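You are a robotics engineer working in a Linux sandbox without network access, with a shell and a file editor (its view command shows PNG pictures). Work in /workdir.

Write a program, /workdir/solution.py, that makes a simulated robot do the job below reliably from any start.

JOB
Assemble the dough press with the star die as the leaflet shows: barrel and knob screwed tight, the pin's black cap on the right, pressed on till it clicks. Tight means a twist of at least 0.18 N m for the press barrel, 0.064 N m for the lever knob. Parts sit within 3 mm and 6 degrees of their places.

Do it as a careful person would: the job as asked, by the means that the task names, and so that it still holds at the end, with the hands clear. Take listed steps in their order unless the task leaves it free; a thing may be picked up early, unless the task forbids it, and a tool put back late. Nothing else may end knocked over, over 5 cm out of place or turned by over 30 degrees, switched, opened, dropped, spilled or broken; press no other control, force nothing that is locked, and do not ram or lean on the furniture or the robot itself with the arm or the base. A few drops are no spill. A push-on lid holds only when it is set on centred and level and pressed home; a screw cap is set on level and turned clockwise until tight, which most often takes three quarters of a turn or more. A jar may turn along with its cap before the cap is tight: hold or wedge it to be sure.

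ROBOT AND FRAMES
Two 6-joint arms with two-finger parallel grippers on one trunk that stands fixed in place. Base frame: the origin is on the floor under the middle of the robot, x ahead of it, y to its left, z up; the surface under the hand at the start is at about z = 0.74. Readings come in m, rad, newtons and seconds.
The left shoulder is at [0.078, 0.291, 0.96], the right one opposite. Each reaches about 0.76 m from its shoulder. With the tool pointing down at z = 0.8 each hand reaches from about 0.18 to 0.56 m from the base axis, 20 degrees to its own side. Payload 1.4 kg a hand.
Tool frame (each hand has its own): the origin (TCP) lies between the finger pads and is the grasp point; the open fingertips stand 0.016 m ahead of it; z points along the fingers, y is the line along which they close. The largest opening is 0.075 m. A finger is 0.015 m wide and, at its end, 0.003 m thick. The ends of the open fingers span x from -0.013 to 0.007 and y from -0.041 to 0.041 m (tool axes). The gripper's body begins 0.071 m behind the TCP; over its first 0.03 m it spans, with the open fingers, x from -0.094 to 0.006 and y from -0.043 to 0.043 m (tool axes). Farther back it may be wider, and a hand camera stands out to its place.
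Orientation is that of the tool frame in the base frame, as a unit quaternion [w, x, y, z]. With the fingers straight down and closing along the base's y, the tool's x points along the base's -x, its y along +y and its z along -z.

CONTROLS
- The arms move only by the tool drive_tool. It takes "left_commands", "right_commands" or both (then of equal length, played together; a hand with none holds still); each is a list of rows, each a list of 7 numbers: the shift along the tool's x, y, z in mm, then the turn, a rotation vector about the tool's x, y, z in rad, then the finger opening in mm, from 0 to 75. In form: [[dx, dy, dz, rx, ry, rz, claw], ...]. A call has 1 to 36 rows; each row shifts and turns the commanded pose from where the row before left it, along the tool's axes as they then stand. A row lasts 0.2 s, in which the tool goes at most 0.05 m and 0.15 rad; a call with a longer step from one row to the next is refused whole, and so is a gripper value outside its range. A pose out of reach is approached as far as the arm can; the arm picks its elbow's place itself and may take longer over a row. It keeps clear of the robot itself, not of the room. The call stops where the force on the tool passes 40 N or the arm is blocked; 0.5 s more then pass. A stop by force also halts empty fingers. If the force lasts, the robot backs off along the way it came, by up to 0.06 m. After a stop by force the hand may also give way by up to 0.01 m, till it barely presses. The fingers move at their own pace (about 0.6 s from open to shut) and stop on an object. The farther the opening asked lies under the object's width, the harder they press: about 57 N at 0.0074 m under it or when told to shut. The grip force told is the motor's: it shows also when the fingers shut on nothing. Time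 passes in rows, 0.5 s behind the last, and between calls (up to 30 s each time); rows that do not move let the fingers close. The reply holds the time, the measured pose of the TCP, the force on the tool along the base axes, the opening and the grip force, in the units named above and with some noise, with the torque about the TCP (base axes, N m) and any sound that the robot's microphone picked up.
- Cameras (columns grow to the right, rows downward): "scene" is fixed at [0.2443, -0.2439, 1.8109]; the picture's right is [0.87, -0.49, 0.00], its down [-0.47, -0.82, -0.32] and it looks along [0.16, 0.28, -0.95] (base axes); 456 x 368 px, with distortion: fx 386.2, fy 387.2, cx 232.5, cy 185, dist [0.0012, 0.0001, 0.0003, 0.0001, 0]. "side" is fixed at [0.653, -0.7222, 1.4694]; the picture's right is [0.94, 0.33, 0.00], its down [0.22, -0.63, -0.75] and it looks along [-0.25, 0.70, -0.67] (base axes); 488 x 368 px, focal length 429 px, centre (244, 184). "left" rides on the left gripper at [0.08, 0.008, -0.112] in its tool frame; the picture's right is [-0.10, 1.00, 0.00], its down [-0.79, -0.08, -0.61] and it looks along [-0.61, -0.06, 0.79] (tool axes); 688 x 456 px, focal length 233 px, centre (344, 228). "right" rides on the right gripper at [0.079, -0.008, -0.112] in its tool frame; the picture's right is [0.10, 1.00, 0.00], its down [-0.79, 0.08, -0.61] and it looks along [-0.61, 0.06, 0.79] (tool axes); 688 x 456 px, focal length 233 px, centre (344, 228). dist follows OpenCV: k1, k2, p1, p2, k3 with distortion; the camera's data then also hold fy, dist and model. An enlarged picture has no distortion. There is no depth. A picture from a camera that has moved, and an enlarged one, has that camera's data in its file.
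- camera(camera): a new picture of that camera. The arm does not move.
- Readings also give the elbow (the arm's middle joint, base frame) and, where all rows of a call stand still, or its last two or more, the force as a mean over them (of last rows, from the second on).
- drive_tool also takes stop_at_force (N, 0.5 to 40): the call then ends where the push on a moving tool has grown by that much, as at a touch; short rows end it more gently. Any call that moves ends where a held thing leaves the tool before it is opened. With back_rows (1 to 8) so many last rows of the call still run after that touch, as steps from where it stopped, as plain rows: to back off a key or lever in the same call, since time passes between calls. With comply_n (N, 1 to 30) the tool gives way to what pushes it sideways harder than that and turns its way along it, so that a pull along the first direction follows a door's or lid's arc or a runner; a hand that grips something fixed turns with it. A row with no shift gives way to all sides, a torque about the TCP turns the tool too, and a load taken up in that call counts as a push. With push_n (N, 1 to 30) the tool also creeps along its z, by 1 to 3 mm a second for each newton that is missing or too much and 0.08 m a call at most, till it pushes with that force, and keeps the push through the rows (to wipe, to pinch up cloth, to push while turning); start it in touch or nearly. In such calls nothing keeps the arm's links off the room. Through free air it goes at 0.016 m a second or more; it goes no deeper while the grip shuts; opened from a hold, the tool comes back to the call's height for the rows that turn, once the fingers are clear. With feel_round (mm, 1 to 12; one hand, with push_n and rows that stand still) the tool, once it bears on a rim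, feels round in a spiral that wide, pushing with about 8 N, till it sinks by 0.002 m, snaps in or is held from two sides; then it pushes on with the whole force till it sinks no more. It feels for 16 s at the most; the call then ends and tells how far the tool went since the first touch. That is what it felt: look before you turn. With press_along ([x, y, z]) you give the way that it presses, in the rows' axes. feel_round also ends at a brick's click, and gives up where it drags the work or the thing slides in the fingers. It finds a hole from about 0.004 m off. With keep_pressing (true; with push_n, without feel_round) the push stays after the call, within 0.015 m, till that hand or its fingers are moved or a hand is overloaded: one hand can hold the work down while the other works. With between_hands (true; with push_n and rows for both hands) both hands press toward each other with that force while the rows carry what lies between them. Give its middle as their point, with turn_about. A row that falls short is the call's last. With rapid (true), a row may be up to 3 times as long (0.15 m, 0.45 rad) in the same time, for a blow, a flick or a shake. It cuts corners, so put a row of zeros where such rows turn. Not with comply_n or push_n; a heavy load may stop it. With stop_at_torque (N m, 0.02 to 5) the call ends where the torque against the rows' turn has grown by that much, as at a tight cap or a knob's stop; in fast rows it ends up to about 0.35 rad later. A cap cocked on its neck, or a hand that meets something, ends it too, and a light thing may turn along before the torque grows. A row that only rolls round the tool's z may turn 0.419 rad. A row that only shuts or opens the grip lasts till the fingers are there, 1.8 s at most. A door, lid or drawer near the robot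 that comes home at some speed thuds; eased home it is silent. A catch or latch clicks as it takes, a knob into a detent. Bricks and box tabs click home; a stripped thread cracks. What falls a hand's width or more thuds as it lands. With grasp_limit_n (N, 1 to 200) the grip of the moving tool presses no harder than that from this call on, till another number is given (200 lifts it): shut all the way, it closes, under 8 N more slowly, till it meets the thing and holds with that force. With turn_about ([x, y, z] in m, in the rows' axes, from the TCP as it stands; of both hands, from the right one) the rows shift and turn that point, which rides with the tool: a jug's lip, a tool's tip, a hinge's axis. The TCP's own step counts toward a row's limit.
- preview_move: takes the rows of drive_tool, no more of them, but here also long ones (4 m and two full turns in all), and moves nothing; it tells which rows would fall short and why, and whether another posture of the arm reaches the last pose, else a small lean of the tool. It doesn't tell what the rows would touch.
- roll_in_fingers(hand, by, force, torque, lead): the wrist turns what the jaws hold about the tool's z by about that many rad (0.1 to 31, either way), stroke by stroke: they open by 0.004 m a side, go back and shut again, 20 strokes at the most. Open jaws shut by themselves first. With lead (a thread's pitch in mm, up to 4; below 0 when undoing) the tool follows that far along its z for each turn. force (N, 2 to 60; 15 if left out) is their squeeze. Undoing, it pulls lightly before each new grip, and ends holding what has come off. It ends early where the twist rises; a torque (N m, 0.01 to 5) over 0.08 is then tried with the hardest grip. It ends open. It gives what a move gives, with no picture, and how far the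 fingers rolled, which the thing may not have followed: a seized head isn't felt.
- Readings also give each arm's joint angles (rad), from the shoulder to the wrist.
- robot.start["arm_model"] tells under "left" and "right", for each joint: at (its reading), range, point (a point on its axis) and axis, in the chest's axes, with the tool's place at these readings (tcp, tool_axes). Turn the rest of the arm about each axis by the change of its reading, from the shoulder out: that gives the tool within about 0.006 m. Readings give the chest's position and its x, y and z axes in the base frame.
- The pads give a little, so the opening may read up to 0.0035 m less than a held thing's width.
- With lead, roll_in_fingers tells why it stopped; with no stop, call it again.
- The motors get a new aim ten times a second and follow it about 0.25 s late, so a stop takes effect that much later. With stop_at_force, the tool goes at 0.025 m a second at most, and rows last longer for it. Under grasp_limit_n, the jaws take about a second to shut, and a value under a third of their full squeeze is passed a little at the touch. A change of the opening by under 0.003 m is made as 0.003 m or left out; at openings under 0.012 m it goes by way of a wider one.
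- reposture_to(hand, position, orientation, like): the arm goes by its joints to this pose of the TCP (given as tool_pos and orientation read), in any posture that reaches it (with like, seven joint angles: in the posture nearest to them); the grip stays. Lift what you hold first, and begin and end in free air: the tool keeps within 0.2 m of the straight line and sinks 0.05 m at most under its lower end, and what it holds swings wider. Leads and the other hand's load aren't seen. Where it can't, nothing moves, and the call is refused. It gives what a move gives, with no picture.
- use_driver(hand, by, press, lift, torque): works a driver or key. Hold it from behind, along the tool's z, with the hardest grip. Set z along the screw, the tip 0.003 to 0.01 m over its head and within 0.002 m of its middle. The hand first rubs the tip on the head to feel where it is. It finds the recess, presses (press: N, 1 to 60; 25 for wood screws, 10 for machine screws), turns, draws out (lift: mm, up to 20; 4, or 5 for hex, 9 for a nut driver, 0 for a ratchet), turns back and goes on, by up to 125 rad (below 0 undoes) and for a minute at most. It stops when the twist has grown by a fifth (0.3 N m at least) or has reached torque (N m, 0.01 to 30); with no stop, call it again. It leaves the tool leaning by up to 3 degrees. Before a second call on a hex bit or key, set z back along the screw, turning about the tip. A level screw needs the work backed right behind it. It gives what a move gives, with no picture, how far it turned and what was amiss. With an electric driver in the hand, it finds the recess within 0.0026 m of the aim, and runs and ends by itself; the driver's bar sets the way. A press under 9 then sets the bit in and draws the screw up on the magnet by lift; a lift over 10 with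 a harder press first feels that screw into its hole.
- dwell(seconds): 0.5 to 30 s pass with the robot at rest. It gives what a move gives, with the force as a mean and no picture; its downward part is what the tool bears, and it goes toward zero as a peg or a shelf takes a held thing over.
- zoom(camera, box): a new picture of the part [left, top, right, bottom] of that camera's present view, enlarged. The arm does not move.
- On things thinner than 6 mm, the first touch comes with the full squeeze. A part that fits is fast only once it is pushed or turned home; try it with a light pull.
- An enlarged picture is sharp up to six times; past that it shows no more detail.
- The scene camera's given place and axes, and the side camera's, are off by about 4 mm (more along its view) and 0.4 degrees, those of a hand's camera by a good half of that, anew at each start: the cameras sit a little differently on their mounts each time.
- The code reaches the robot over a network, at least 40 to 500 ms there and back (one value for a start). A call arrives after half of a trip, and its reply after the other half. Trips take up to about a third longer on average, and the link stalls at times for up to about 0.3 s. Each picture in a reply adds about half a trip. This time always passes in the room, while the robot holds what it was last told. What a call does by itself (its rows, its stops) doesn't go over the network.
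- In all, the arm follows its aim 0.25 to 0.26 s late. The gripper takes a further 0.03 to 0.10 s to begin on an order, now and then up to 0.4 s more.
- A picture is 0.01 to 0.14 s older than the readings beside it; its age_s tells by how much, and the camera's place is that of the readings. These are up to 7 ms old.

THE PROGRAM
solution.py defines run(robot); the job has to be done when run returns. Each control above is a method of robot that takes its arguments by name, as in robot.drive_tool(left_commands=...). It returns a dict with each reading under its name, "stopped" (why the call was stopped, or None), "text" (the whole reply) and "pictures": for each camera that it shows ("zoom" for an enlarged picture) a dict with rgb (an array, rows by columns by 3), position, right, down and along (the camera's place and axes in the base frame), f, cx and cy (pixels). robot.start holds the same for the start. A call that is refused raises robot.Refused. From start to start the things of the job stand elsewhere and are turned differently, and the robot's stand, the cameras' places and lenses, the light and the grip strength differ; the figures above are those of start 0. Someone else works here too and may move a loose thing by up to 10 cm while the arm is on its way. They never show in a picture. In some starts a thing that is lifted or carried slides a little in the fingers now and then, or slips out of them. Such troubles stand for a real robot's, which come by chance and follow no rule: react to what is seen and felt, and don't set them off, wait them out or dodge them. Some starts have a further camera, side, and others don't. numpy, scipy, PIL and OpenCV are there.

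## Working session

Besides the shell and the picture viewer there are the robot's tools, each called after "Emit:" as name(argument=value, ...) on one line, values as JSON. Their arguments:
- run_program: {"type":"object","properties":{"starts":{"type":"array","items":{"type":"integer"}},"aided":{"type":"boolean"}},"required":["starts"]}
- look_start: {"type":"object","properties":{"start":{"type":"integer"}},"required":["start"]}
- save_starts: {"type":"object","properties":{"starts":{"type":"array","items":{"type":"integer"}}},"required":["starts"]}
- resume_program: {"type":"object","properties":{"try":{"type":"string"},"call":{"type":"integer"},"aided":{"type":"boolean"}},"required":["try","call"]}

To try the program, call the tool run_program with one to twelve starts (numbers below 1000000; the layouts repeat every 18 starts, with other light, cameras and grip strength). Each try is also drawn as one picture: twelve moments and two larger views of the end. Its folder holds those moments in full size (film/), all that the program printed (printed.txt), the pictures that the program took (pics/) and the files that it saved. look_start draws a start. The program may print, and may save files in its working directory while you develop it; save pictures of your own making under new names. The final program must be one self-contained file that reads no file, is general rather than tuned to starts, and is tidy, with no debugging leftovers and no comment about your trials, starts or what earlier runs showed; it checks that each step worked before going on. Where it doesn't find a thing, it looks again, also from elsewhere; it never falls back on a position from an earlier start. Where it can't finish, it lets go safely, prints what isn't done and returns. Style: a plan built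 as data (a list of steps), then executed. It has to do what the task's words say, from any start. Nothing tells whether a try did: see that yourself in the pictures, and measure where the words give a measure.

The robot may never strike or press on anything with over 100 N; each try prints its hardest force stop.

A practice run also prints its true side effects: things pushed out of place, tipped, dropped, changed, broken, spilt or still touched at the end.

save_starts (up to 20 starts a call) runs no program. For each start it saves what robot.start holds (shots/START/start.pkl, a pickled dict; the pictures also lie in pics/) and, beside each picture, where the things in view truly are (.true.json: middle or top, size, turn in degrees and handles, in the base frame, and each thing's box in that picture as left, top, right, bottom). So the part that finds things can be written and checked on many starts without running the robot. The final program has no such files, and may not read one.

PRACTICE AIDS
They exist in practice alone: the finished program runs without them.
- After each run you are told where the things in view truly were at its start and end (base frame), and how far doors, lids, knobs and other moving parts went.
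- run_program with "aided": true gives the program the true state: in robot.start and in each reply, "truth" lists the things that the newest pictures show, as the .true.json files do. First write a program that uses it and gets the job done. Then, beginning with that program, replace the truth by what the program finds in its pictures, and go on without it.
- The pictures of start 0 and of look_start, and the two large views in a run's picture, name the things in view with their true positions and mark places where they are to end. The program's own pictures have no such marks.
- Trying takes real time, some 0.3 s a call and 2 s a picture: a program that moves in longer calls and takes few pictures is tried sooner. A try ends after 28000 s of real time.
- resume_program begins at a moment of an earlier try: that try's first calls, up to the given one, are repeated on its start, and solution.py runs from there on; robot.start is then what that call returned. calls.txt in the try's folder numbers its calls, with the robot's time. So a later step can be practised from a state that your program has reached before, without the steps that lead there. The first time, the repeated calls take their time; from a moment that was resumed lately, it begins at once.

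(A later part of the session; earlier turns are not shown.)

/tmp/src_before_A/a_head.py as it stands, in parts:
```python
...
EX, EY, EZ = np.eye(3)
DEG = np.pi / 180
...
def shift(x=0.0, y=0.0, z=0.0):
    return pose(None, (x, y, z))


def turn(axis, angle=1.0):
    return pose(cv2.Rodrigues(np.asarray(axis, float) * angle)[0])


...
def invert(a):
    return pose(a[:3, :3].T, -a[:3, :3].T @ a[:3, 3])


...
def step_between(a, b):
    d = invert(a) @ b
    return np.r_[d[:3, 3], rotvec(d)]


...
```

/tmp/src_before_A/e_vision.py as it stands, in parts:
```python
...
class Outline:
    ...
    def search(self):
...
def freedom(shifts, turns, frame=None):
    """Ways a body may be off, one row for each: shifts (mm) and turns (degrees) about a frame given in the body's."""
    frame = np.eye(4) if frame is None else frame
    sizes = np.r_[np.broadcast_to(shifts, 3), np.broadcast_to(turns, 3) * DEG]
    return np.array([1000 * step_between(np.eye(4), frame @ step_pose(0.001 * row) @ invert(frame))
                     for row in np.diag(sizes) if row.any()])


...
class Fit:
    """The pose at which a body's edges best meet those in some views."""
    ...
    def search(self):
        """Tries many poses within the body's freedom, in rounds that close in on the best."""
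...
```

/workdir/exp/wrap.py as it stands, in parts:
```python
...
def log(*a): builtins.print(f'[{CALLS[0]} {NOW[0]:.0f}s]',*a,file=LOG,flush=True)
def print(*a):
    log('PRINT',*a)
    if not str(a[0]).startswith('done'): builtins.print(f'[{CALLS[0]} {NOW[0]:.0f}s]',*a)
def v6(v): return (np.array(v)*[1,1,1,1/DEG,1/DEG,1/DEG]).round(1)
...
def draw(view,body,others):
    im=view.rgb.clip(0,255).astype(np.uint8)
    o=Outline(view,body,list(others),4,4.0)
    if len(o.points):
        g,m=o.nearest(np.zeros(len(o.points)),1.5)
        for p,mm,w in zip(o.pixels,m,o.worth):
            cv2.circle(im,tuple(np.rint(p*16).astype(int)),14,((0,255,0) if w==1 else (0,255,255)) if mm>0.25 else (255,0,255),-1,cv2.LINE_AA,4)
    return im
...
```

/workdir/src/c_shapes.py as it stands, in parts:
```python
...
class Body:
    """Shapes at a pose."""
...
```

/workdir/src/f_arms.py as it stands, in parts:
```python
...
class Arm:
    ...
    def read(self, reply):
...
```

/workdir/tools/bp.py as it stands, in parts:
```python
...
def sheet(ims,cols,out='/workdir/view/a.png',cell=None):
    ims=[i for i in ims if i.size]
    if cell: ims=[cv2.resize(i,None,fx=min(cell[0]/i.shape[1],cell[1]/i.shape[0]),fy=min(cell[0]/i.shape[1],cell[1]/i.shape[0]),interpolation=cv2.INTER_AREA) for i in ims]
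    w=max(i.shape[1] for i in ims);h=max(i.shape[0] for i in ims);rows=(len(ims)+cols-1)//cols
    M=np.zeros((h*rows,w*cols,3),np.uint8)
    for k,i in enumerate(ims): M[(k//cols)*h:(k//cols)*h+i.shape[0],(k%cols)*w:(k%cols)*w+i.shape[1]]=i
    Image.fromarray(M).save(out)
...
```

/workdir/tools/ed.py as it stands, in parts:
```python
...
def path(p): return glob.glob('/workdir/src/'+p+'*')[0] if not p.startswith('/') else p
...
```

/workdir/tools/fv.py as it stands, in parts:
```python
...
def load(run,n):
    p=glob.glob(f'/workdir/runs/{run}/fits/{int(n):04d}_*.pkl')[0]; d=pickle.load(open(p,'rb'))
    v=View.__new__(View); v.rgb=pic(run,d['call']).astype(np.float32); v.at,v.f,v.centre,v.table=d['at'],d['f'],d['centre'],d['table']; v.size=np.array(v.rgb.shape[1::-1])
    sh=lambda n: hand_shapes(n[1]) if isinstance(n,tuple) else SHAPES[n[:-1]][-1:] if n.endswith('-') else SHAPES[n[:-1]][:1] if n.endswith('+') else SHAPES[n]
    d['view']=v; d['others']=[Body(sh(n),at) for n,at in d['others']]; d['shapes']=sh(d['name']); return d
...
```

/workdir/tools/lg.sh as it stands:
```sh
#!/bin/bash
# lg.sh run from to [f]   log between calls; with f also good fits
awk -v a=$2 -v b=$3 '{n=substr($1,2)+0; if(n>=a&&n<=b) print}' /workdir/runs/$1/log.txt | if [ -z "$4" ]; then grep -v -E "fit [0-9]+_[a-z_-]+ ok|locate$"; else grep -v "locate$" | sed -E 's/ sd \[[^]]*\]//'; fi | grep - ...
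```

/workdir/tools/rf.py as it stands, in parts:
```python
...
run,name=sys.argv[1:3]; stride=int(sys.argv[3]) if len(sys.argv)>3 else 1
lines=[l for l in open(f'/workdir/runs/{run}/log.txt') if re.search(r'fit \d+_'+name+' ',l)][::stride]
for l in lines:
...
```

```bash
cd /workdir; tools/lg.sh 040_start42 270 296 f | head -24; sed -n '/^28[0-9] \|^33[0-9] /p' runs/040_start42/moves.txt | cut -c1-150;  sed -n '/^28[0-9] /p' runs/040_start47/moves.txt | cut -c1-150; tools/py fv.py 040_start42 3 0.7 102 103 105 107 124 125
```

```text
[270 449s] fit 0094_piston ok sup 0.82 cov 0.90 n 354 f 600 moved [-0. 0.1 0.1 0.1 0.1 -0.] see_load
[273 455s] slide right off [-0. -0.4 -0.4]
[273 455s] enter right 51 8 -> [470.1 10.6 832.8 0.3 -0.1 -103.1] 
[274 459s] slide right 3.00 off [1.5 0.4 -1.3]
[274 459s] bottom right -2 -> .. 
[278 463s] fit 0095_stand ok sup 0.95 cov 0.95 n 503 f 479 moved [-0.5 0.2 0.5 0.3 0.2 -0.] sight
[279 463s] fit 0096_piston ok sup 0.95 cov 0.84 n 173 f 676 moved [0.1 0.2 -0.3 -0.3 -0.1 0.] see_mounted
[279 463s] inspect piston right .. -> (right, [0.1 0.2 -0.3 -0.3 -0.1 0.]) 
[279 463s] true stand [480. 11. -103.] believed [477.95 9.46 -103.1] barrel [0.8 -8. 110.] piston [0.8 -8. 130.]
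[279 463s] STEP 9 lay the lever in the slot cpu 27
[280 463s] plan_haul lever .. -> <lever left hold 38 mark 0.72 rest None> 
[282 467s] fit 0097_lever ok sup 0.95 cov 0.82 n 463 f 461 moved [-0.3 -1. 0.5 -0.4 -0.4 -0.5] sight
[282 467s] fit 0098_lever- BAD sup 0.28 cov 0.63 n 40 f 461 moved [-0.2 -0.1 -0.1 0. 0. 0.] stud_evidence
[282 467s] fit 0099_lever- BAD sup 0.02 cov 0.10 n 22 f 461 moved [0. -0. 0. 0. 0. 0.] stud_evidence
[285 471s] fit 0100_lever ok sup 0.87 cov 0.84 n 637 f 545 moved [-0.3 0.2 -0.7 -0.2 0. 0.] sight
[285 471s] fit 0101_lever- ok sup 0.54 cov 0.72 n 60 f 545 moved [0.3 -0.2 -0.5 0. 0. 0.] stud_evidence
[285 471s] fit 0102_lever- BAD sup 0.26 cov 0.22 n 26 f 545 moved [-0. -0. 0. 0. 0. 0.] stud_evidence
[288 475s] fit 0103_lever BAD sup 0.29 cov 0.53 n 467 f 636 moved [-1.3 -3.5 -1.5 -1.4 -0.9 1.7] see_load
[289 475s] fit 0104_lever BAD sup 0.28 cov 0.47 n 374 f 512 moved [-1.2 -4.3 -2.5 -4.3 0.2 1.4] see_load
[290 475s] fit 0105_lever ok sup 0.51 cov 0.73 n 223 f 314 moved [-0.6 -0.9 -5.3 4.1 -0.1 1.6] see_load
[290 475s] pick <lever left hold 38 mark 0.72 rest None> 
[292 485s] TRUE-MOVE press stand 5 mm to [479. 6. 839.] tilt 3
[292 485s] TRUE-MOVE star die 5 mm to [471. 8. 828.] tilt 3
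[292 485s] TRUE-MOVE press piston 7 mm to [470. 6. 872.] tilt 3
281 {} left n12 claw 42 pos [511.7 257.8 801.5] F [-0.7  0.3  1.2] T [ 0.01  0.04 -0.05] gap 42.4 grip 0.0
283 {} left n4 claw 42 pos [510.9 259.7 767.7] F [-1.7  0.   1. ] T [-0.01  0.01  0.  ] gap 42.4 grip 0.2
284 {} left n7 claw 42 pos [510.3 256.9 754.9] F [-0.3  0.4  1.3] T [-0.01 -0.02 -0.02] gap 42.4 grip 0.2
286 {'grasp_limit_n': 45.0} left n1 claw 0 pos [510.1 257.3 754.8] F [-1.2  0.1  1.1] T [ 0.03 -0.06  0.  ] gap 15.6 grip 42.8
287 {} left n5 claw 0 pos [505.6 258.5 796.9] F [ 0.1 -0.1 -0.9] T [ 0.   -0.02 -0.03] gap 16.5 grip 0.0
330 {} left n3 claw 42 pos [409.2 285.5 756.3] F [ 0.1 -1.2 -0.2] T [0.03 0.04 0.02] gap 41.8 grip 0.0
331 {} left n3 claw 42 pos [409.5 284.1 756.5] F [ 0.   0.6 -0.5] T [ 0.   -0.02  0.05] gap 41.8 grip 0.1
333 {'grasp_limit_n': 45.0} left n1 claw 0 pos [409.5 284.  756.4] F [0.4 0.3 1. ] T [0.02 0.01 0.02] gap 15.6 grip 42.7
334 {} left n5 claw 0 pos [406.4 283.5 801.1] F [ 0.9  0.1 -2.4] T [ 0.02 -0.04 -0.01] gap 16.3 grip 0.4
338 {} left n3 claw 0 pos [407.1 283.4 802.1] F [-0.1  0.4 -0.7] T [ 0.03 -0.03 -0.01] gap 0.8 grip 0.1
339 {} right n3 claw 36 pos [ 112.1 -185.1 1010.2] F [-0.5  0.4 -1. ] T [-0.01 -0.04 -0.02] gap 35.8 grip 0.1
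280 {} left n6 claw 42 pos [430.4 282.4 752.7] F [-0.3  0.  -0.2] T [-0.01 -0.01  0.03] gap 41.9 grip 0.0
281 {} left n3 claw 42 pos [432.2 281.6 755.9] F [-0.3  0.7 -1.8] T [-0.01  0.02 -0.01] gap 41.9 grip 0.0
282 {} left n3 claw 42 pos [432.1 282.6 755.3] F [ 0.   0.3 -0.3] T [ 0.02  0.04 -0.01] gap 41.9 grip 0.0
283 {} left n3 claw 42 pos [430.2 281.4 754.2] F [ 1.2 -0.1  0.2] T [-0.01 -0.01  0.03] gap 41.9 grip 0.2
285 {'grasp_limit_n': 45.0} left n1 claw 0 pos [430.2 281.6 754.2] F [ 0.8 -0.3 -0.2] T [-0.03  0.06 -0.01] gap 15.6 grip 36.2
286 {} left n5 claw 0 pos [430.5 283.4 800.1] F [ 1.2 -0.5 -0.1] T [ 0.01  0.03 -0.03] gap 0.0 grip 39.7
287 {} left n3 claw 0 pos [430.3 283.  800. ] F [-0.3  0.4 -0.5] T [-0.02 -0.01  0.03] gap 0.0 grip 38.7
288 {} left n1 claw 42 pos [430.4 283.  800. ] F [-0.6 -0.1  0.7] T [-0.02  0.02 -0.03] gap 42.1 grip 0.1
289 {} right n3 claw 36 pos [444.   33.  976.8] F [-0.8 -0.8  0. ] T [-0.01  0.02  0.01] gap 35.9 grip 0.2
```

View /workdir/view/a.png

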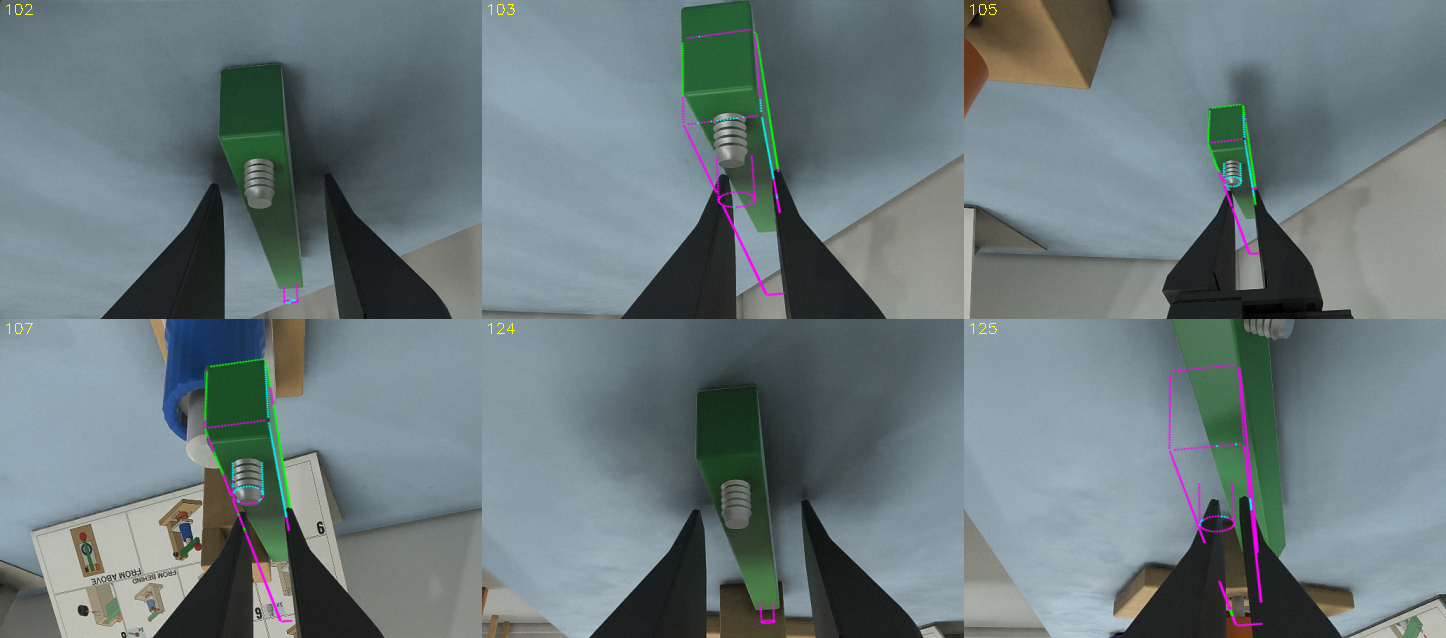

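```bash
cd /workdir; cat > tools/t31.py <<'E'
import glob,re,os,collections
picks=collections.Counter()
for run in sorted(glob.glob('/workdir/runs/0[3-9][0-9]_start*')):
    if not os.path.exists(run+'/log.txt'): continue
    plan=[(int(m[1]),m[2]) for m in re.finditer(r'\[(\d+) \d+s\] +plan_haul .*?-> <(.*?) mark',open(run+'/log.txt').read())]
    held={}
    ev=[]
    for line in open(run+'/moves.txt'):
        if line.startswith('ARR'): continue
        c=int(line.split()[0])
        for m in re.finditer(r'(left|right) n(\d+) claw (\d+) .*?gap (\S+) grip (\S+)',line):
            h,n,claw,gap,grip=m[1],int(m[2]),int(m[3]),float(m[4]),float(m[5])
            what=[p for k,p in plan if k<=c][-1:] 
            if claw>0: held.pop(h,None); continue
            if 'grasp_limit' in line and gap>4: held[h]=(c,gap,grip); continue
            if h in held and (grip<0.4*held[h][2] or abs(gap-held[h][1])>2.5):
                ev.append(f'call {c} (+{c-held[h][0]}) n{n} {what} gap {held[h][1]}->{gap} grip {held[h][2]}->{grip}'); held.pop(h)
    if ev: print(run[-12:],*ev,sep='\n   ')
E
python3 tools/t31.py
```

```text
s/030_start5
   call 119 (+3) n23 ['barrel right hold 35'] gap 48.3->3.2 grip 27.2->0.2
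   call 386 (+1) n5 ['cap right hold 5'] gap 21.0->21.7 grip 57.1->0.2
/032_start10
   call 266 (+3) n19 ['lever left hold 7'] gap 15.6->0.0 grip 36.3->18.9
   call 406 (+3) n17 ['cap right hold 5'] gap 20.7->0.0 grip 57.6->42.5
/033_start11
   call 127 (+1) n5 ['lever left hold 10'] gap 15.6->0.0 grip 36.8->45.0
/036_start15
   call 143 (+3) n22 ['barrel left hold 1'] gap 49.0->0.0 grip 29.7->10.5
   call 181 (+3) n19 ['knob left hold 2'] gap 32.9->0.0 grip 28.5->41.6
   call 420 (+3) n20 ['lever left hold 7'] gap 15.6->0.0 grip 37.2->0.1
s/036_start2
   call 256 (+5) n21 ['piston right hold 4'] gap 23.0->0.0 grip 29.5->19.3
s/037_start2
   call 364 (+1) n5 ['lever left hold 38'] gap 15.8->0.0 grip 38.1->46.4
/038_start17
   call 272 (+5) n4 ['lever left hold 66'] gap 6.7->0.0 grip 42.5->0.0
/040_start42
   call 287 (+1) n5 ['lever left hold 38'] gap 15.6->16.5 grip 42.8->0.0
   call 334 (+1) n5 ['lever left hold 38'] gap 15.6->16.3 grip 42.7->0.4
   call 383 (+1) n5 ['lever left hold 84'] gap 21.5->5.0 grip 41.1->0.2
/040_start47
   call 286 (+1) n5 ['lever left hold 38'] gap 15.6->0.0 grip 36.2->39.7
```

```bash
cd /workdir; cat > tools/t32.py <<'E'
from fv import *
import time
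run='040_start42'; ims=[]
import re
for line in open(f'/workdir/runs/{run}/log.txt'):
    m=re.search(r'fit (\d+)_lever .*see_load',line)
    if m and 103<=int(m[1])<=123: print(re.sub(r' sd \[.*\]','',line.strip()))
for n in (103,104,105):
    d=load(run,n); v=d['view']
    tool=[o.at for o in d['others'] if len(o.shapes)==7][0]
    load_at=invert(tool)@d['guess']; t=time.time(); res=[]
    for ang in (-36,-24,-12,0,12,24,36):
        g=tool@turn(EY,ang*DEG)@load_at; g=shift(z=-4)@g
        f=Fit([v],Body(d['shapes'],g),freedom((5,1.5,5),(0.7,6,0.7),invert(invert(tool)@g)),d['others'])
        res.append(f); print(n,ang,f'{f.support:.2f} {f.cover:.2f} {f.count}',v6(step_between(d['guess'],f.at)))
    print(time.time()-t)
    f=max(res,key=lambda f:f.merit); ims.append(draw(v,[Body(d['shapes'],f.at)],d['others'],1))
sheet(ims,3)
E
tools/py t32.py
```

```text
[288 475s]      fit 0103_lever BAD sup 0.29 cov 0.53 n 467 f 636 moved [-1.3 -3.5 -1.5 -1.4 -0.9  1.7] see_load
[289 475s]      fit 0104_lever BAD sup 0.28 cov 0.47 n 374 f 512 moved [-1.2 -4.3 -2.5 -4.3  0.2  1.4] see_load
[290 475s]      fit 0105_lever ok  sup 0.51 cov 0.73 n 223 f 314 moved [-0.6 -0.9 -5.3  4.1 -0.1  1.6] see_load
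[294 485s]      fit 0107_lever ok  sup 0.43 cov 0.73 n 409 f 556 moved [-0.7  0.8 -0.8 -0.3 -0.1  0.7] see_load
[295 485s]      fit 0108_lever ok  sup 0.46 cov 0.71 n 321 f 454 moved [-0.6  0.8 -2.  -1.   0.1  0.6] see_load
[296 485s]      fit 0109_lever ok  sup 0.90 cov 0.83 n 232 f 336 moved [  0.6  -3.9 -18.3 -14.2   0.1  -0.3] see_load
[313 520s]      fit 0114_lever ok  sup 0.90 cov 0.76 n 534 f 688 moved [-0.5 -2.5 -2.  -4.4  0.5  0.5] see_load
[314 520s]      fit 0115_lever ok  sup 0.91 cov 0.75 n 415 f 539 moved [-0.5 -2.5 -1.9 -4.5  0.5  0.5] see_load
103 -36 0.36 0.42 369 [ 1.16 -0.8  20.67 41.59 -1.12  0.59]
103 -24 0.37 0.56 437 [-1.25  0.42 -2.85 10.17 -1.11  2.31]
103 -12 0.44 0.75 474 [ -0.51  -1.47 -13.55  -2.01  -0.47   1.64]
103 0 0.47 0.81 476 [ -0.16  -2.34 -18.55  -5.71  -0.37   1.41]
103 12 0.73 0.79 504 [  0.25  -4.92 -23.36 -11.56  -0.63   1.05]
103 24 0.64 0.46 432 [  0.48 -17.44 -20.92 -28.6    0.18  -0.53]
103 36 0.30 0.40 701 [  1.41 -15.37 -18.88 -33.85  -0.81  -0.32]
0.5888974666595459
104 -36 0.31 0.40 274 [ 1.4   1.61 16.15 38.   -1.17 -0.06]
104 -24 0.38 0.59 354 [-1.57  1.59  6.19 16.77 -0.64  2.39]
104 -12 0.42 0.74 384 [-1.   -0.54 -5.48  4.28 -0.3   1.94]
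104 0 0.48 0.76 384 [ -0.5   -1.26 -12.96  -1.5   -0.28   1.61]
104 12 0.81 0.84 406 [  0.39  -4.53 -24.51 -10.86  -0.36   0.99]
104 24 0.67 0.45 333 [  0.8  -18.63 -23.95 -31.72   0.38  -0.87]
104 36 0.43 0.58 432 [ -0.13  -9.61 -11.02 -35.26   0.74  -0.6 ]
0.4692389965057373
105 -36 0.42 0.37 175 [ 0.83  1.1  18.56 41.58 -0.45  0.28]
105 -24 0.40 0.58 213 [-0.16  0.98  6.69 16.5  -0.32  1.28]
105 -12 0.51 0.70 222 [-0.64 -1.08 -4.05  4.89 -0.2   1.55]
105 0 0.52 0.72 220 [-0.63 -0.85 -6.32  3.43 -0.03  1.57]
105 12 0.93 0.84 234 [  0.41  -4.29 -24.73 -10.84  -0.2    0.95]
105 24 0.78 0.45 207 [  0.43 -16.1  -20.3  -27.79  -0.16  -0.39]
105 36 0.45 0.55 266 [  0.32 -10.31  -8.39 -36.24   0.14   0.14]
0.3249828815460205
```

View /workdir/view/a.png

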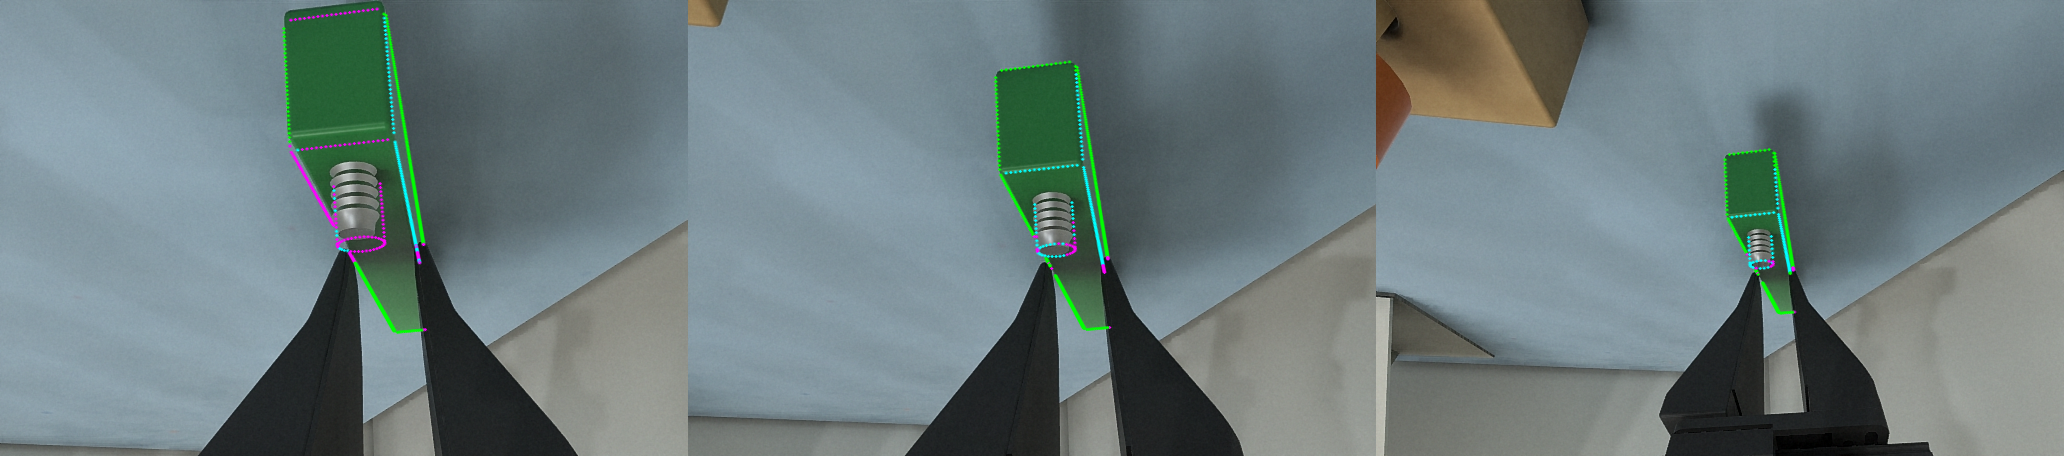

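```bash
cd /workdir; ls; wc -l src/*; cat src/g_cell.py
```

```text
exp
pics
runs
shots
solution.py
src
start0
tools
view
   116 src/a_head.py
    52 src/b_kin.py
   173 src/c_shapes.py
   142 src/d_parts.py
   258 src/e_vision.py
   212 src/f_arms.py
   301 src/g_cell.py
   293 src/h_survey.py
   219 src/i_grips.py
   163 src/j_handle.py
   211 src/k_stand.py
   471 src/l_steps.py
   100 src/m_plan.py
  2711 total


# ---------------------------------------------------------------- moving and looking

# The postures in which an arm is out of the other one's way, and out of the scene camera's sight of the table.
PARKED = {hand: joints_for(hand, shift(225, 335 * side, 1010) @ down(0, 5 * DEG)) for hand, side in SIDES.items()}
TUCKED = {hand: joints_for(hand, shift(112, 180 * side, 1010) @ down(-66 * DEG * side)) for hand, side in SIDES.items()}


class Cell:
    """The robot and what it knows of the things before it.

    A familiar thing, once seen, may have toppled when it is found anew; till that is looked into, it is unsure.
    Mirages are places where a closer look did not bear a finding out.
    """

    def __init__(self, robot):
        self.robot, self.calibration = robot, Calibration()
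        self.arms = {hand: Arm(hand, robot.start, self.calibration) for hand in SIDES}
        self.table_colours = {name: View(picture).table for name, picture in robot.start["pictures"].items()}
        self.loose, self.mounted, self.doubted, self.lost_stand = {}, {}, set(), True
        self.familiar, self.unsure, self.mirages = set(), set(), []
        self.backdrop, self.clutter, self.reserved, self.inland = Backdrop(), [], [], np.zeros(GRID.shape[:2])
        self.random, self.troubles, self.heard = np.random.default_rng(0), 0, ""

    @property
    def stand(self):
        return self.calibration.stand()

    def other(self, arm):
        return next(other for other in self.arms.values() if other is not arm)

    def holder(self, name):
        return next((arm for arm in self.arms.values() if arm.part == name), None)

    def knows(self, name):
        if name == "stand":
            return not self.lost_stand
        return name in self.loose or name in self.mounted or self.holder(name) is not None

    def bodies(self, without=()):
        """The parts that no hand holds. Loose ones are known in the base frame, mounted ones in the stand's."""
        poses = {"stand": self.stand, **self.loose, **{name: self.stand @ at for name, at in self.mounted.items()}}
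        return [Body(SHAPES[name], at) for name, at in poses.items() if name not in without and not self.holder(name)]

    def clearance(self, arm, joints, gap=None, load=None, without=(), later=False):
        """For each posture, the free space to the things around and that to the table; later, an idle arm is parked."""
        balls, other = arm.balls(joints, gap, load), self.other(arm)
        flat = balls.reshape(-1, 4)
        gaps = [thing.gaps(flat) for thing in self.bodies(without) + self.clutter + [self.backdrop, ROOM]]
        gaps.append(other.gaps(flat, PARKED[other.hand] if later and not other.engaged else None))
        return np.min(gaps, 0).reshape(balls.shape[:2]).min(1), (balls[..., 2] - balls[..., 3]).min(1) - TABLE_Z

    # ------------------------------------------------------------ moves

    def drive(self, aims, **options):
        """Plays aims for one arm or both, a row each; returns why it was stopped, if it was."""
        if not all(np.isfinite(path).all() and joint_room(path).min() > -0.15 for path in aims.values()):
            raise Trouble("a move leads out of reach")
        aims = {arm: arm.paced(path) for arm, path in aims.items()}
        count = max(map(len, aims.values()))
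        aims = {arm: np.r_[path, np.repeat(path[-1:], count - len(path), 0)] for arm, path in aims.items()}
        for first in range(0, count, 36):
            pieces = {arm: path[first:first + 36] for arm, path in aims.items()}
            reply = self.robot.drive_tool(**{arm.hand + "_commands": arm.rows(piece) for arm, piece in pieces.items()}, **options)
            self.take_in(reply)
            for arm, piece in pieces.items():
                arm.aim = piece[-1]
                if reply["stopped"]:
                    arm.aim, arm.adrift = arm.joints, True
                    arm.lag.doubt_bias()
            if reply["stopped"]:
                return reply["stopped"]
        return None

    def take_in(self, reply):
        self.heard += reply["text"]
        for arm in self.arms.values():
            if arm.hand + "_tool_pos" in reply:
                arm.read(reply)

    def realign(self, arm):
        """Tells an arm in free air to stay where it is, which makes its aim known exactly."""
        arm.aim, arm.adrift, tool = arm.joints, False, tool_at(arm.hand, arm.joints)
        with suppress(self.robot.Refused):
            self.take_in(self.robot.reposture_to(hand=arm.hand, position=(tool[:3, 3] / 1000).tolist(), like=list(arm.readings),
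                                                 orientation=np.roll(Rotation.from_matrix(tool[:3, :3]).as_quat(), 1).tolist()))
            arm.lag.forget_bias()

    def move(self, arm, path, knock=0.0, free=False):
        """Follows postures; a slow move through free air also tells how the joints lag."""
        before, (aims, signs) = arm.joints, arm.lead(path, knock)
        stopped = self.drive({arm: aims})
        if stopped:
            raise Trouble(f"the {arm.hand} arm was stopped: {stopped}")
        if free:
            self.check_arrival(arm, path[-1])
            arm.lag.learn(signs, arm.joints - before, arm.aim - arm.joints)

    def glide(self, arm, tool, pace=3.0, about=(0, 0, 0), free=True):
        self.move(arm, arm.line(tool, pace, about), 0.004, free)

    def settle(self, arm, tool, within=1.5, about=(0, 0, 8)):
        """Goes straight to a pose in free air until a point of the tool is near enough; returns how far off it is."""
        def off():
            return np.linalg.norm((carry(arm.tool, about) - carry(tool, about)) * [1, 1, 0.7])

        if off() > 20:
            self.move(arm, arm.line(blend(arm.tool, tool, 1 - 9 / off()), 12, about), free=True)
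        for _ in range(4):
            self.glide(arm, tool, about=about)
            if off() < within:
                break
        return off()

    def relax(self, arm):
        """Takes the strain out of an arm."""
        self.drive({arm: np.linspace(arm.aim, arm.joints + arm.lag.at(0), 4)[1:]})

    def set_claw(self, arm, claw, **options):
        arm.claw = claw
        self.drive({arm: np.array([arm.aim])}, **options)

    def is_free(self, arm, postures, ends):
        """Whether a path keeps its distance, which may be less near its ends."""
        path = np.r_[postures[:1], eased(arm.hand, postures, 14.0)]
        if joint_room(path).min() < min(0.02, joint_room(postures[[0, -1]]).min() - 1e-6):
            return False
        way = 14.0 * np.arange(len(path))
        need = np.minimum(np.minimum(ends[0] + 0.1 * way, ends[1] + 0.1 * way[::-1]) - 3, 16)
        return all((np.minimum(*self.clearance(arm, path[i::4], load=arm.load)) >= need[i::4]).all()
                   for i in range(min(4, len(path))))

    def retreats(self, arm, posture, count):
        """Random postures that lie back along the fingers and up from a given one."""
        tool = self.calibration.frames(arm.hand, posture)[-1]
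        return arm.joints_for(np.array([shift(z=up) @ tool @ shift(z=-back) for up, back in self.random.uniform(0, 90, (count, 2))]))

    def route(self, arm, start, goal):
        """Postures to pass through on a free way between two postures, or None."""
        ends = np.minimum(*self.clearance(arm, np.array([start, goal]), load=arm.load))
        if self.is_free(arm, np.array([start, goal]), ends):
            return np.array([start, goal])
        for count, size, retreat in ((1, 0.12, 0), (2, 0.12, 0), (0, 0, 1), (1, 0.3, 0), (1, 0.2, 1), (2, 0.25, 0), (2, 0.4, 1)):
            shares = np.sort(self.random.uniform(-0.1, 1.1, (150, count, 1)), 1).clip(0, 1)
            vias = start + shares * (goal - start) + size * (self.random.normal(size=(150, count, 6)) - [0, 0.8, 0, 0.6, 0, 0])
            if retreat:
                vias = np.concatenate([self.retreats(arm, start, 150)[:, None], vias, self.retreats(arm, goal, 150)[:, None]], 1)
            routes = sorted((np.r_[[start], via, [goal]] for via in vias if joint_room(via).min() > 0.05),
                            key=lambda postures: np.linalg.norm(np.diff(postures, axis=0) * [2, 2, 1.5, 1, 1, 0.7], axis=1).sum())
            for postures in routes[:70]:
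                if (np.minimum(*self.clearance(arm, postures[1:-1], load=arm.load)).min() > 14
                        and self.is_free(arm, postures, ends)):
                    return postures
        return None

    def go(self, arm, goal):
        """Moves by the joints along a free way, which may lead through the arm's parking place; a load goes slowly."""
        arm.exit = None
        if arm.adrift:
            self.realign(arm)
        if self.other(arm).gaps(arm.balls(goal, load=arm.load)[0]).min() > 0:
            for stops in ([arm.joints, goal], [arm.joints, PARKED[arm.hand], goal]):
                routes = [self.route(arm, a, b) for a, b in zip(stops, stops[1:])]
                if all(route is not None for route in routes):
                    self.move(arm, np.concatenate([eased(arm.hand, route, 18.0 if arm.part else 38.0) for route in routes]))
                    return self.check_arrival(arm, goal)
        raise Trouble(f"no free way for the {arm.hand} arm")

    def check_arrival(self, arm, goal):
        off = np.linalg.norm((tool_at(arm.hand, goal) - tool_at(arm.hand, arm.joints))[:3, 3])
        if off > 16 or np.abs(arm.aim - arm.joints).max() > 0.09:
            self.realign(arm)
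            raise Trouble(f"the {arm.hand} arm did not get where it was sent")

    def rest(self, arm, postures):
        """Takes an arm out of the way."""
        if np.abs(arm.joints - postures[arm.hand]).max() > 0.1:
            self.go(arm, postures[arm.hand])

    def travel(self, arm, tool):
        """Goes to a tool pose; an idle arm makes way."""
        goal, other = arm.joints_for(tool), self.other(arm)
        if joint_room(goal) < 0:
            raise Trouble("a place is out of reach")
        ahead = arm.balls(np.linspace(arm.joints, goal, 8), load=arm.load).reshape(-1, 4)
        if not other.engaged and other.gaps(ahead + [0, 0, 0, 15]).min() < ROOMY:
            try:
                self.rest(other, PARKED)
            except Trouble:
                self.rest(arm, PARKED)
                self.rest(other, PARKED)
        self.go(arm, goal)

    # ------------------------------------------------------------ looks

    def picture(self, camera, whole=None, points=None, most=3.0):
        """A new view from a camera; given its whole view and some points, enlarged on these."""
        if points is not None:
            pixels = whole.pixels(points)
            low, high = np.clip(pixels.min(0), 0, whole.size), np.clip(pixels.max(0), 0, whole.size)
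            size = whole.size * max(((high - low) / whole.size).max(), 1 / most)
            if size[0] < 0.85 * whole.size[0]:
                corner = np.clip((low + high - size) / 2, 0, whole.size - size)
                box = [int(v) for v in (*corner, *(corner + size))]
                return View(self.robot.zoom(camera=camera, box=box)["pictures"]["zoom"], self.table_colours[camera])
        return View(self.robot.camera(camera=camera)["pictures"][camera], self.table_colours[camera])

    def blank_view(self, arm):
        view = View(self.robot.start["pictures"][arm.hand], self.table_colours[arm.hand])
        view.at = self.calibration.camera(arm)
        return view

    def look(self, arm, bodies=None, margin=12.0, most=3.0):
        """A view from a hand's camera, enlarged on some bodies."""
        view = self.picture(arm.hand, self.blank_view(arm), bodies and around(bodies, margin), most)
        view.at = self.calibration.camera(arm)
        return view

    def hiding(self, without):
        """All that may hide a part from a camera."""
        hands = [Body(hand_shapes(arm.gap), arm.tool) for arm in self.arms.values()]
        loads = [Body(arm.load.shapes, arm.tool @ arm.load.at) for arm in self.arms.values() if arm.load and arm.part not in without]
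        return self.bodies(without) + hands + loads

    def sight(self, arm, view, shapes, place, own_doubt, without, least=0.0):
        """Fits shapes whose pose is a function of the calibration's state, and learns from it. Returns the pose or None."""
        def relative(state):
            return invert(self.calibration.camera(arm, state)) @ place(state)

        view.at = self.calibration.camera(arm)
        doubt = self.calibration.doubt(relative) + own_doubt
        fit = Fit([view], Body(shapes, place(self.calibration.state)), root(doubt), self.hiding(without))
        if not fit.good or fit.support < least:
            return None
        seen = invert(view.at) @ fit.at
        self.calibration.learn(relative, seen, doubt, fit.remaining)
        view.at = self.calibration.camera(arm)
        return view.at @ seen

    def see_stand(self, arm, view=None):
        """The stand's pose as a hand's camera sees it."""
        for doubt in (0, 4):
            self.calibration.doubt_stand(doubt)
            view = view or self.look(arm, [Body(SHAPES["stand"], self.stand)], 12 + 3 * doubt)
            seen = self.sight(arm, view, SHAPES["stand"], self.calibration.stand, spread(0.3, 0.2), ["stand"], 0.55)
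            if seen is not None:
                return seen
            view = None
        self.lost_stand = True
        raise Trouble("the stand is not where it was")

    def see_loose(self, arm, name):
        """Measures where a loose thing rests, as this hand sees it."""
        at = self.loose[name]
        body = showing(name, at)
        middle = on_table(*body.corners().mean(0)[:2])
        for doubt in (5.0, 13.0):
            modes = freedom((doubt, doubt, 0), (0, 0, doubt), invert(at) @ middle)
            view = self.look(arm, [body], 2.5 * doubt + 6)
            seen = self.sight(arm, view, body.shapes, lambda state: at, modes.T @ modes, [name])
            if seen is not None:
                moved = seen @ invert(at) @ middle
                self.loose[name] = on_table(*moved[:2, 3], yaw_of(moved)) @ invert(middle) @ at
                if self.is_reversed(name, view, seen):
                    self.loose[name] = self.loose[name] @ REVERSED
                    raise Trouble("the lever lies the other way round")
                return self.loose[name]
        self.mirages.append((name, self.loose.pop(name)))
        raise Trouble(f"the {name} is not where it was")

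    def see_mounted(self, arm, name, stand, view=None, looser=0.0):
        """Measures how a part sits on the stand, as just seen by this hand; False if it is not seen there."""
        body, (shifts, tilts) = Body(SHAPES[name], stand @ self.mounted[name]), PLAY[name]
        view = view or self.look(arm, [body], 10 + 3 * looser)
        hinge = invert(SEATS[name]) @ shift(*PIVOT) if name == "lever" else None
        fit = Fit([view], body, freedom(np.add(shifts, looser), np.add(tilts, 1.5 * looser), hinge), self.hiding([name]))
        if fit.good:
            self.mounted[name] = invert(stand) @ (fit.at @ REVERSED if self.is_reversed(name, view, fit.at) else fit.at)
        return fit.good

    def is_reversed(self, name, view, at):
        """Whether a view shows the stud of the unpinned lever at the other end than its pose has it."""
        if name != "lever" or "pin" in self.mounted:
            return False
        own, other = (stud_evidence(view, end, self.hiding([name])) for end in (at, at @ REVERSED))
        return other > max(own + 0.7, 0.15)

    def see_load(self, arm):
        """Measures how the held part sits in the fingers; False if it is not seen there."""
        body, best = Body(arm.load.shapes, arm.tool @ arm.load.at), None
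        for doubt in (1.0, 3.0, 7.0):
            view = self.look(arm, [body], 6 * doubt + 4, 5.0)
            modes = freedom((min(2 * doubt, 8), 1.5, min(2 * doubt, 8)), (0.7, 2 * doubt, 0.7), invert(arm.load.at))
            fit = Fit([view], body, modes, self.hiding([arm.part]))
            best = fit if fit.likely and (best is None or fit.support > best.support + 0.05) else best
            if best and best.support > 0.6 and (doubt > 1 or np.abs(best.amounts).max() < 2):
                break
        if best:
            arm.load.at = invert(arm.tool) @ best.at
        return best is not None
```

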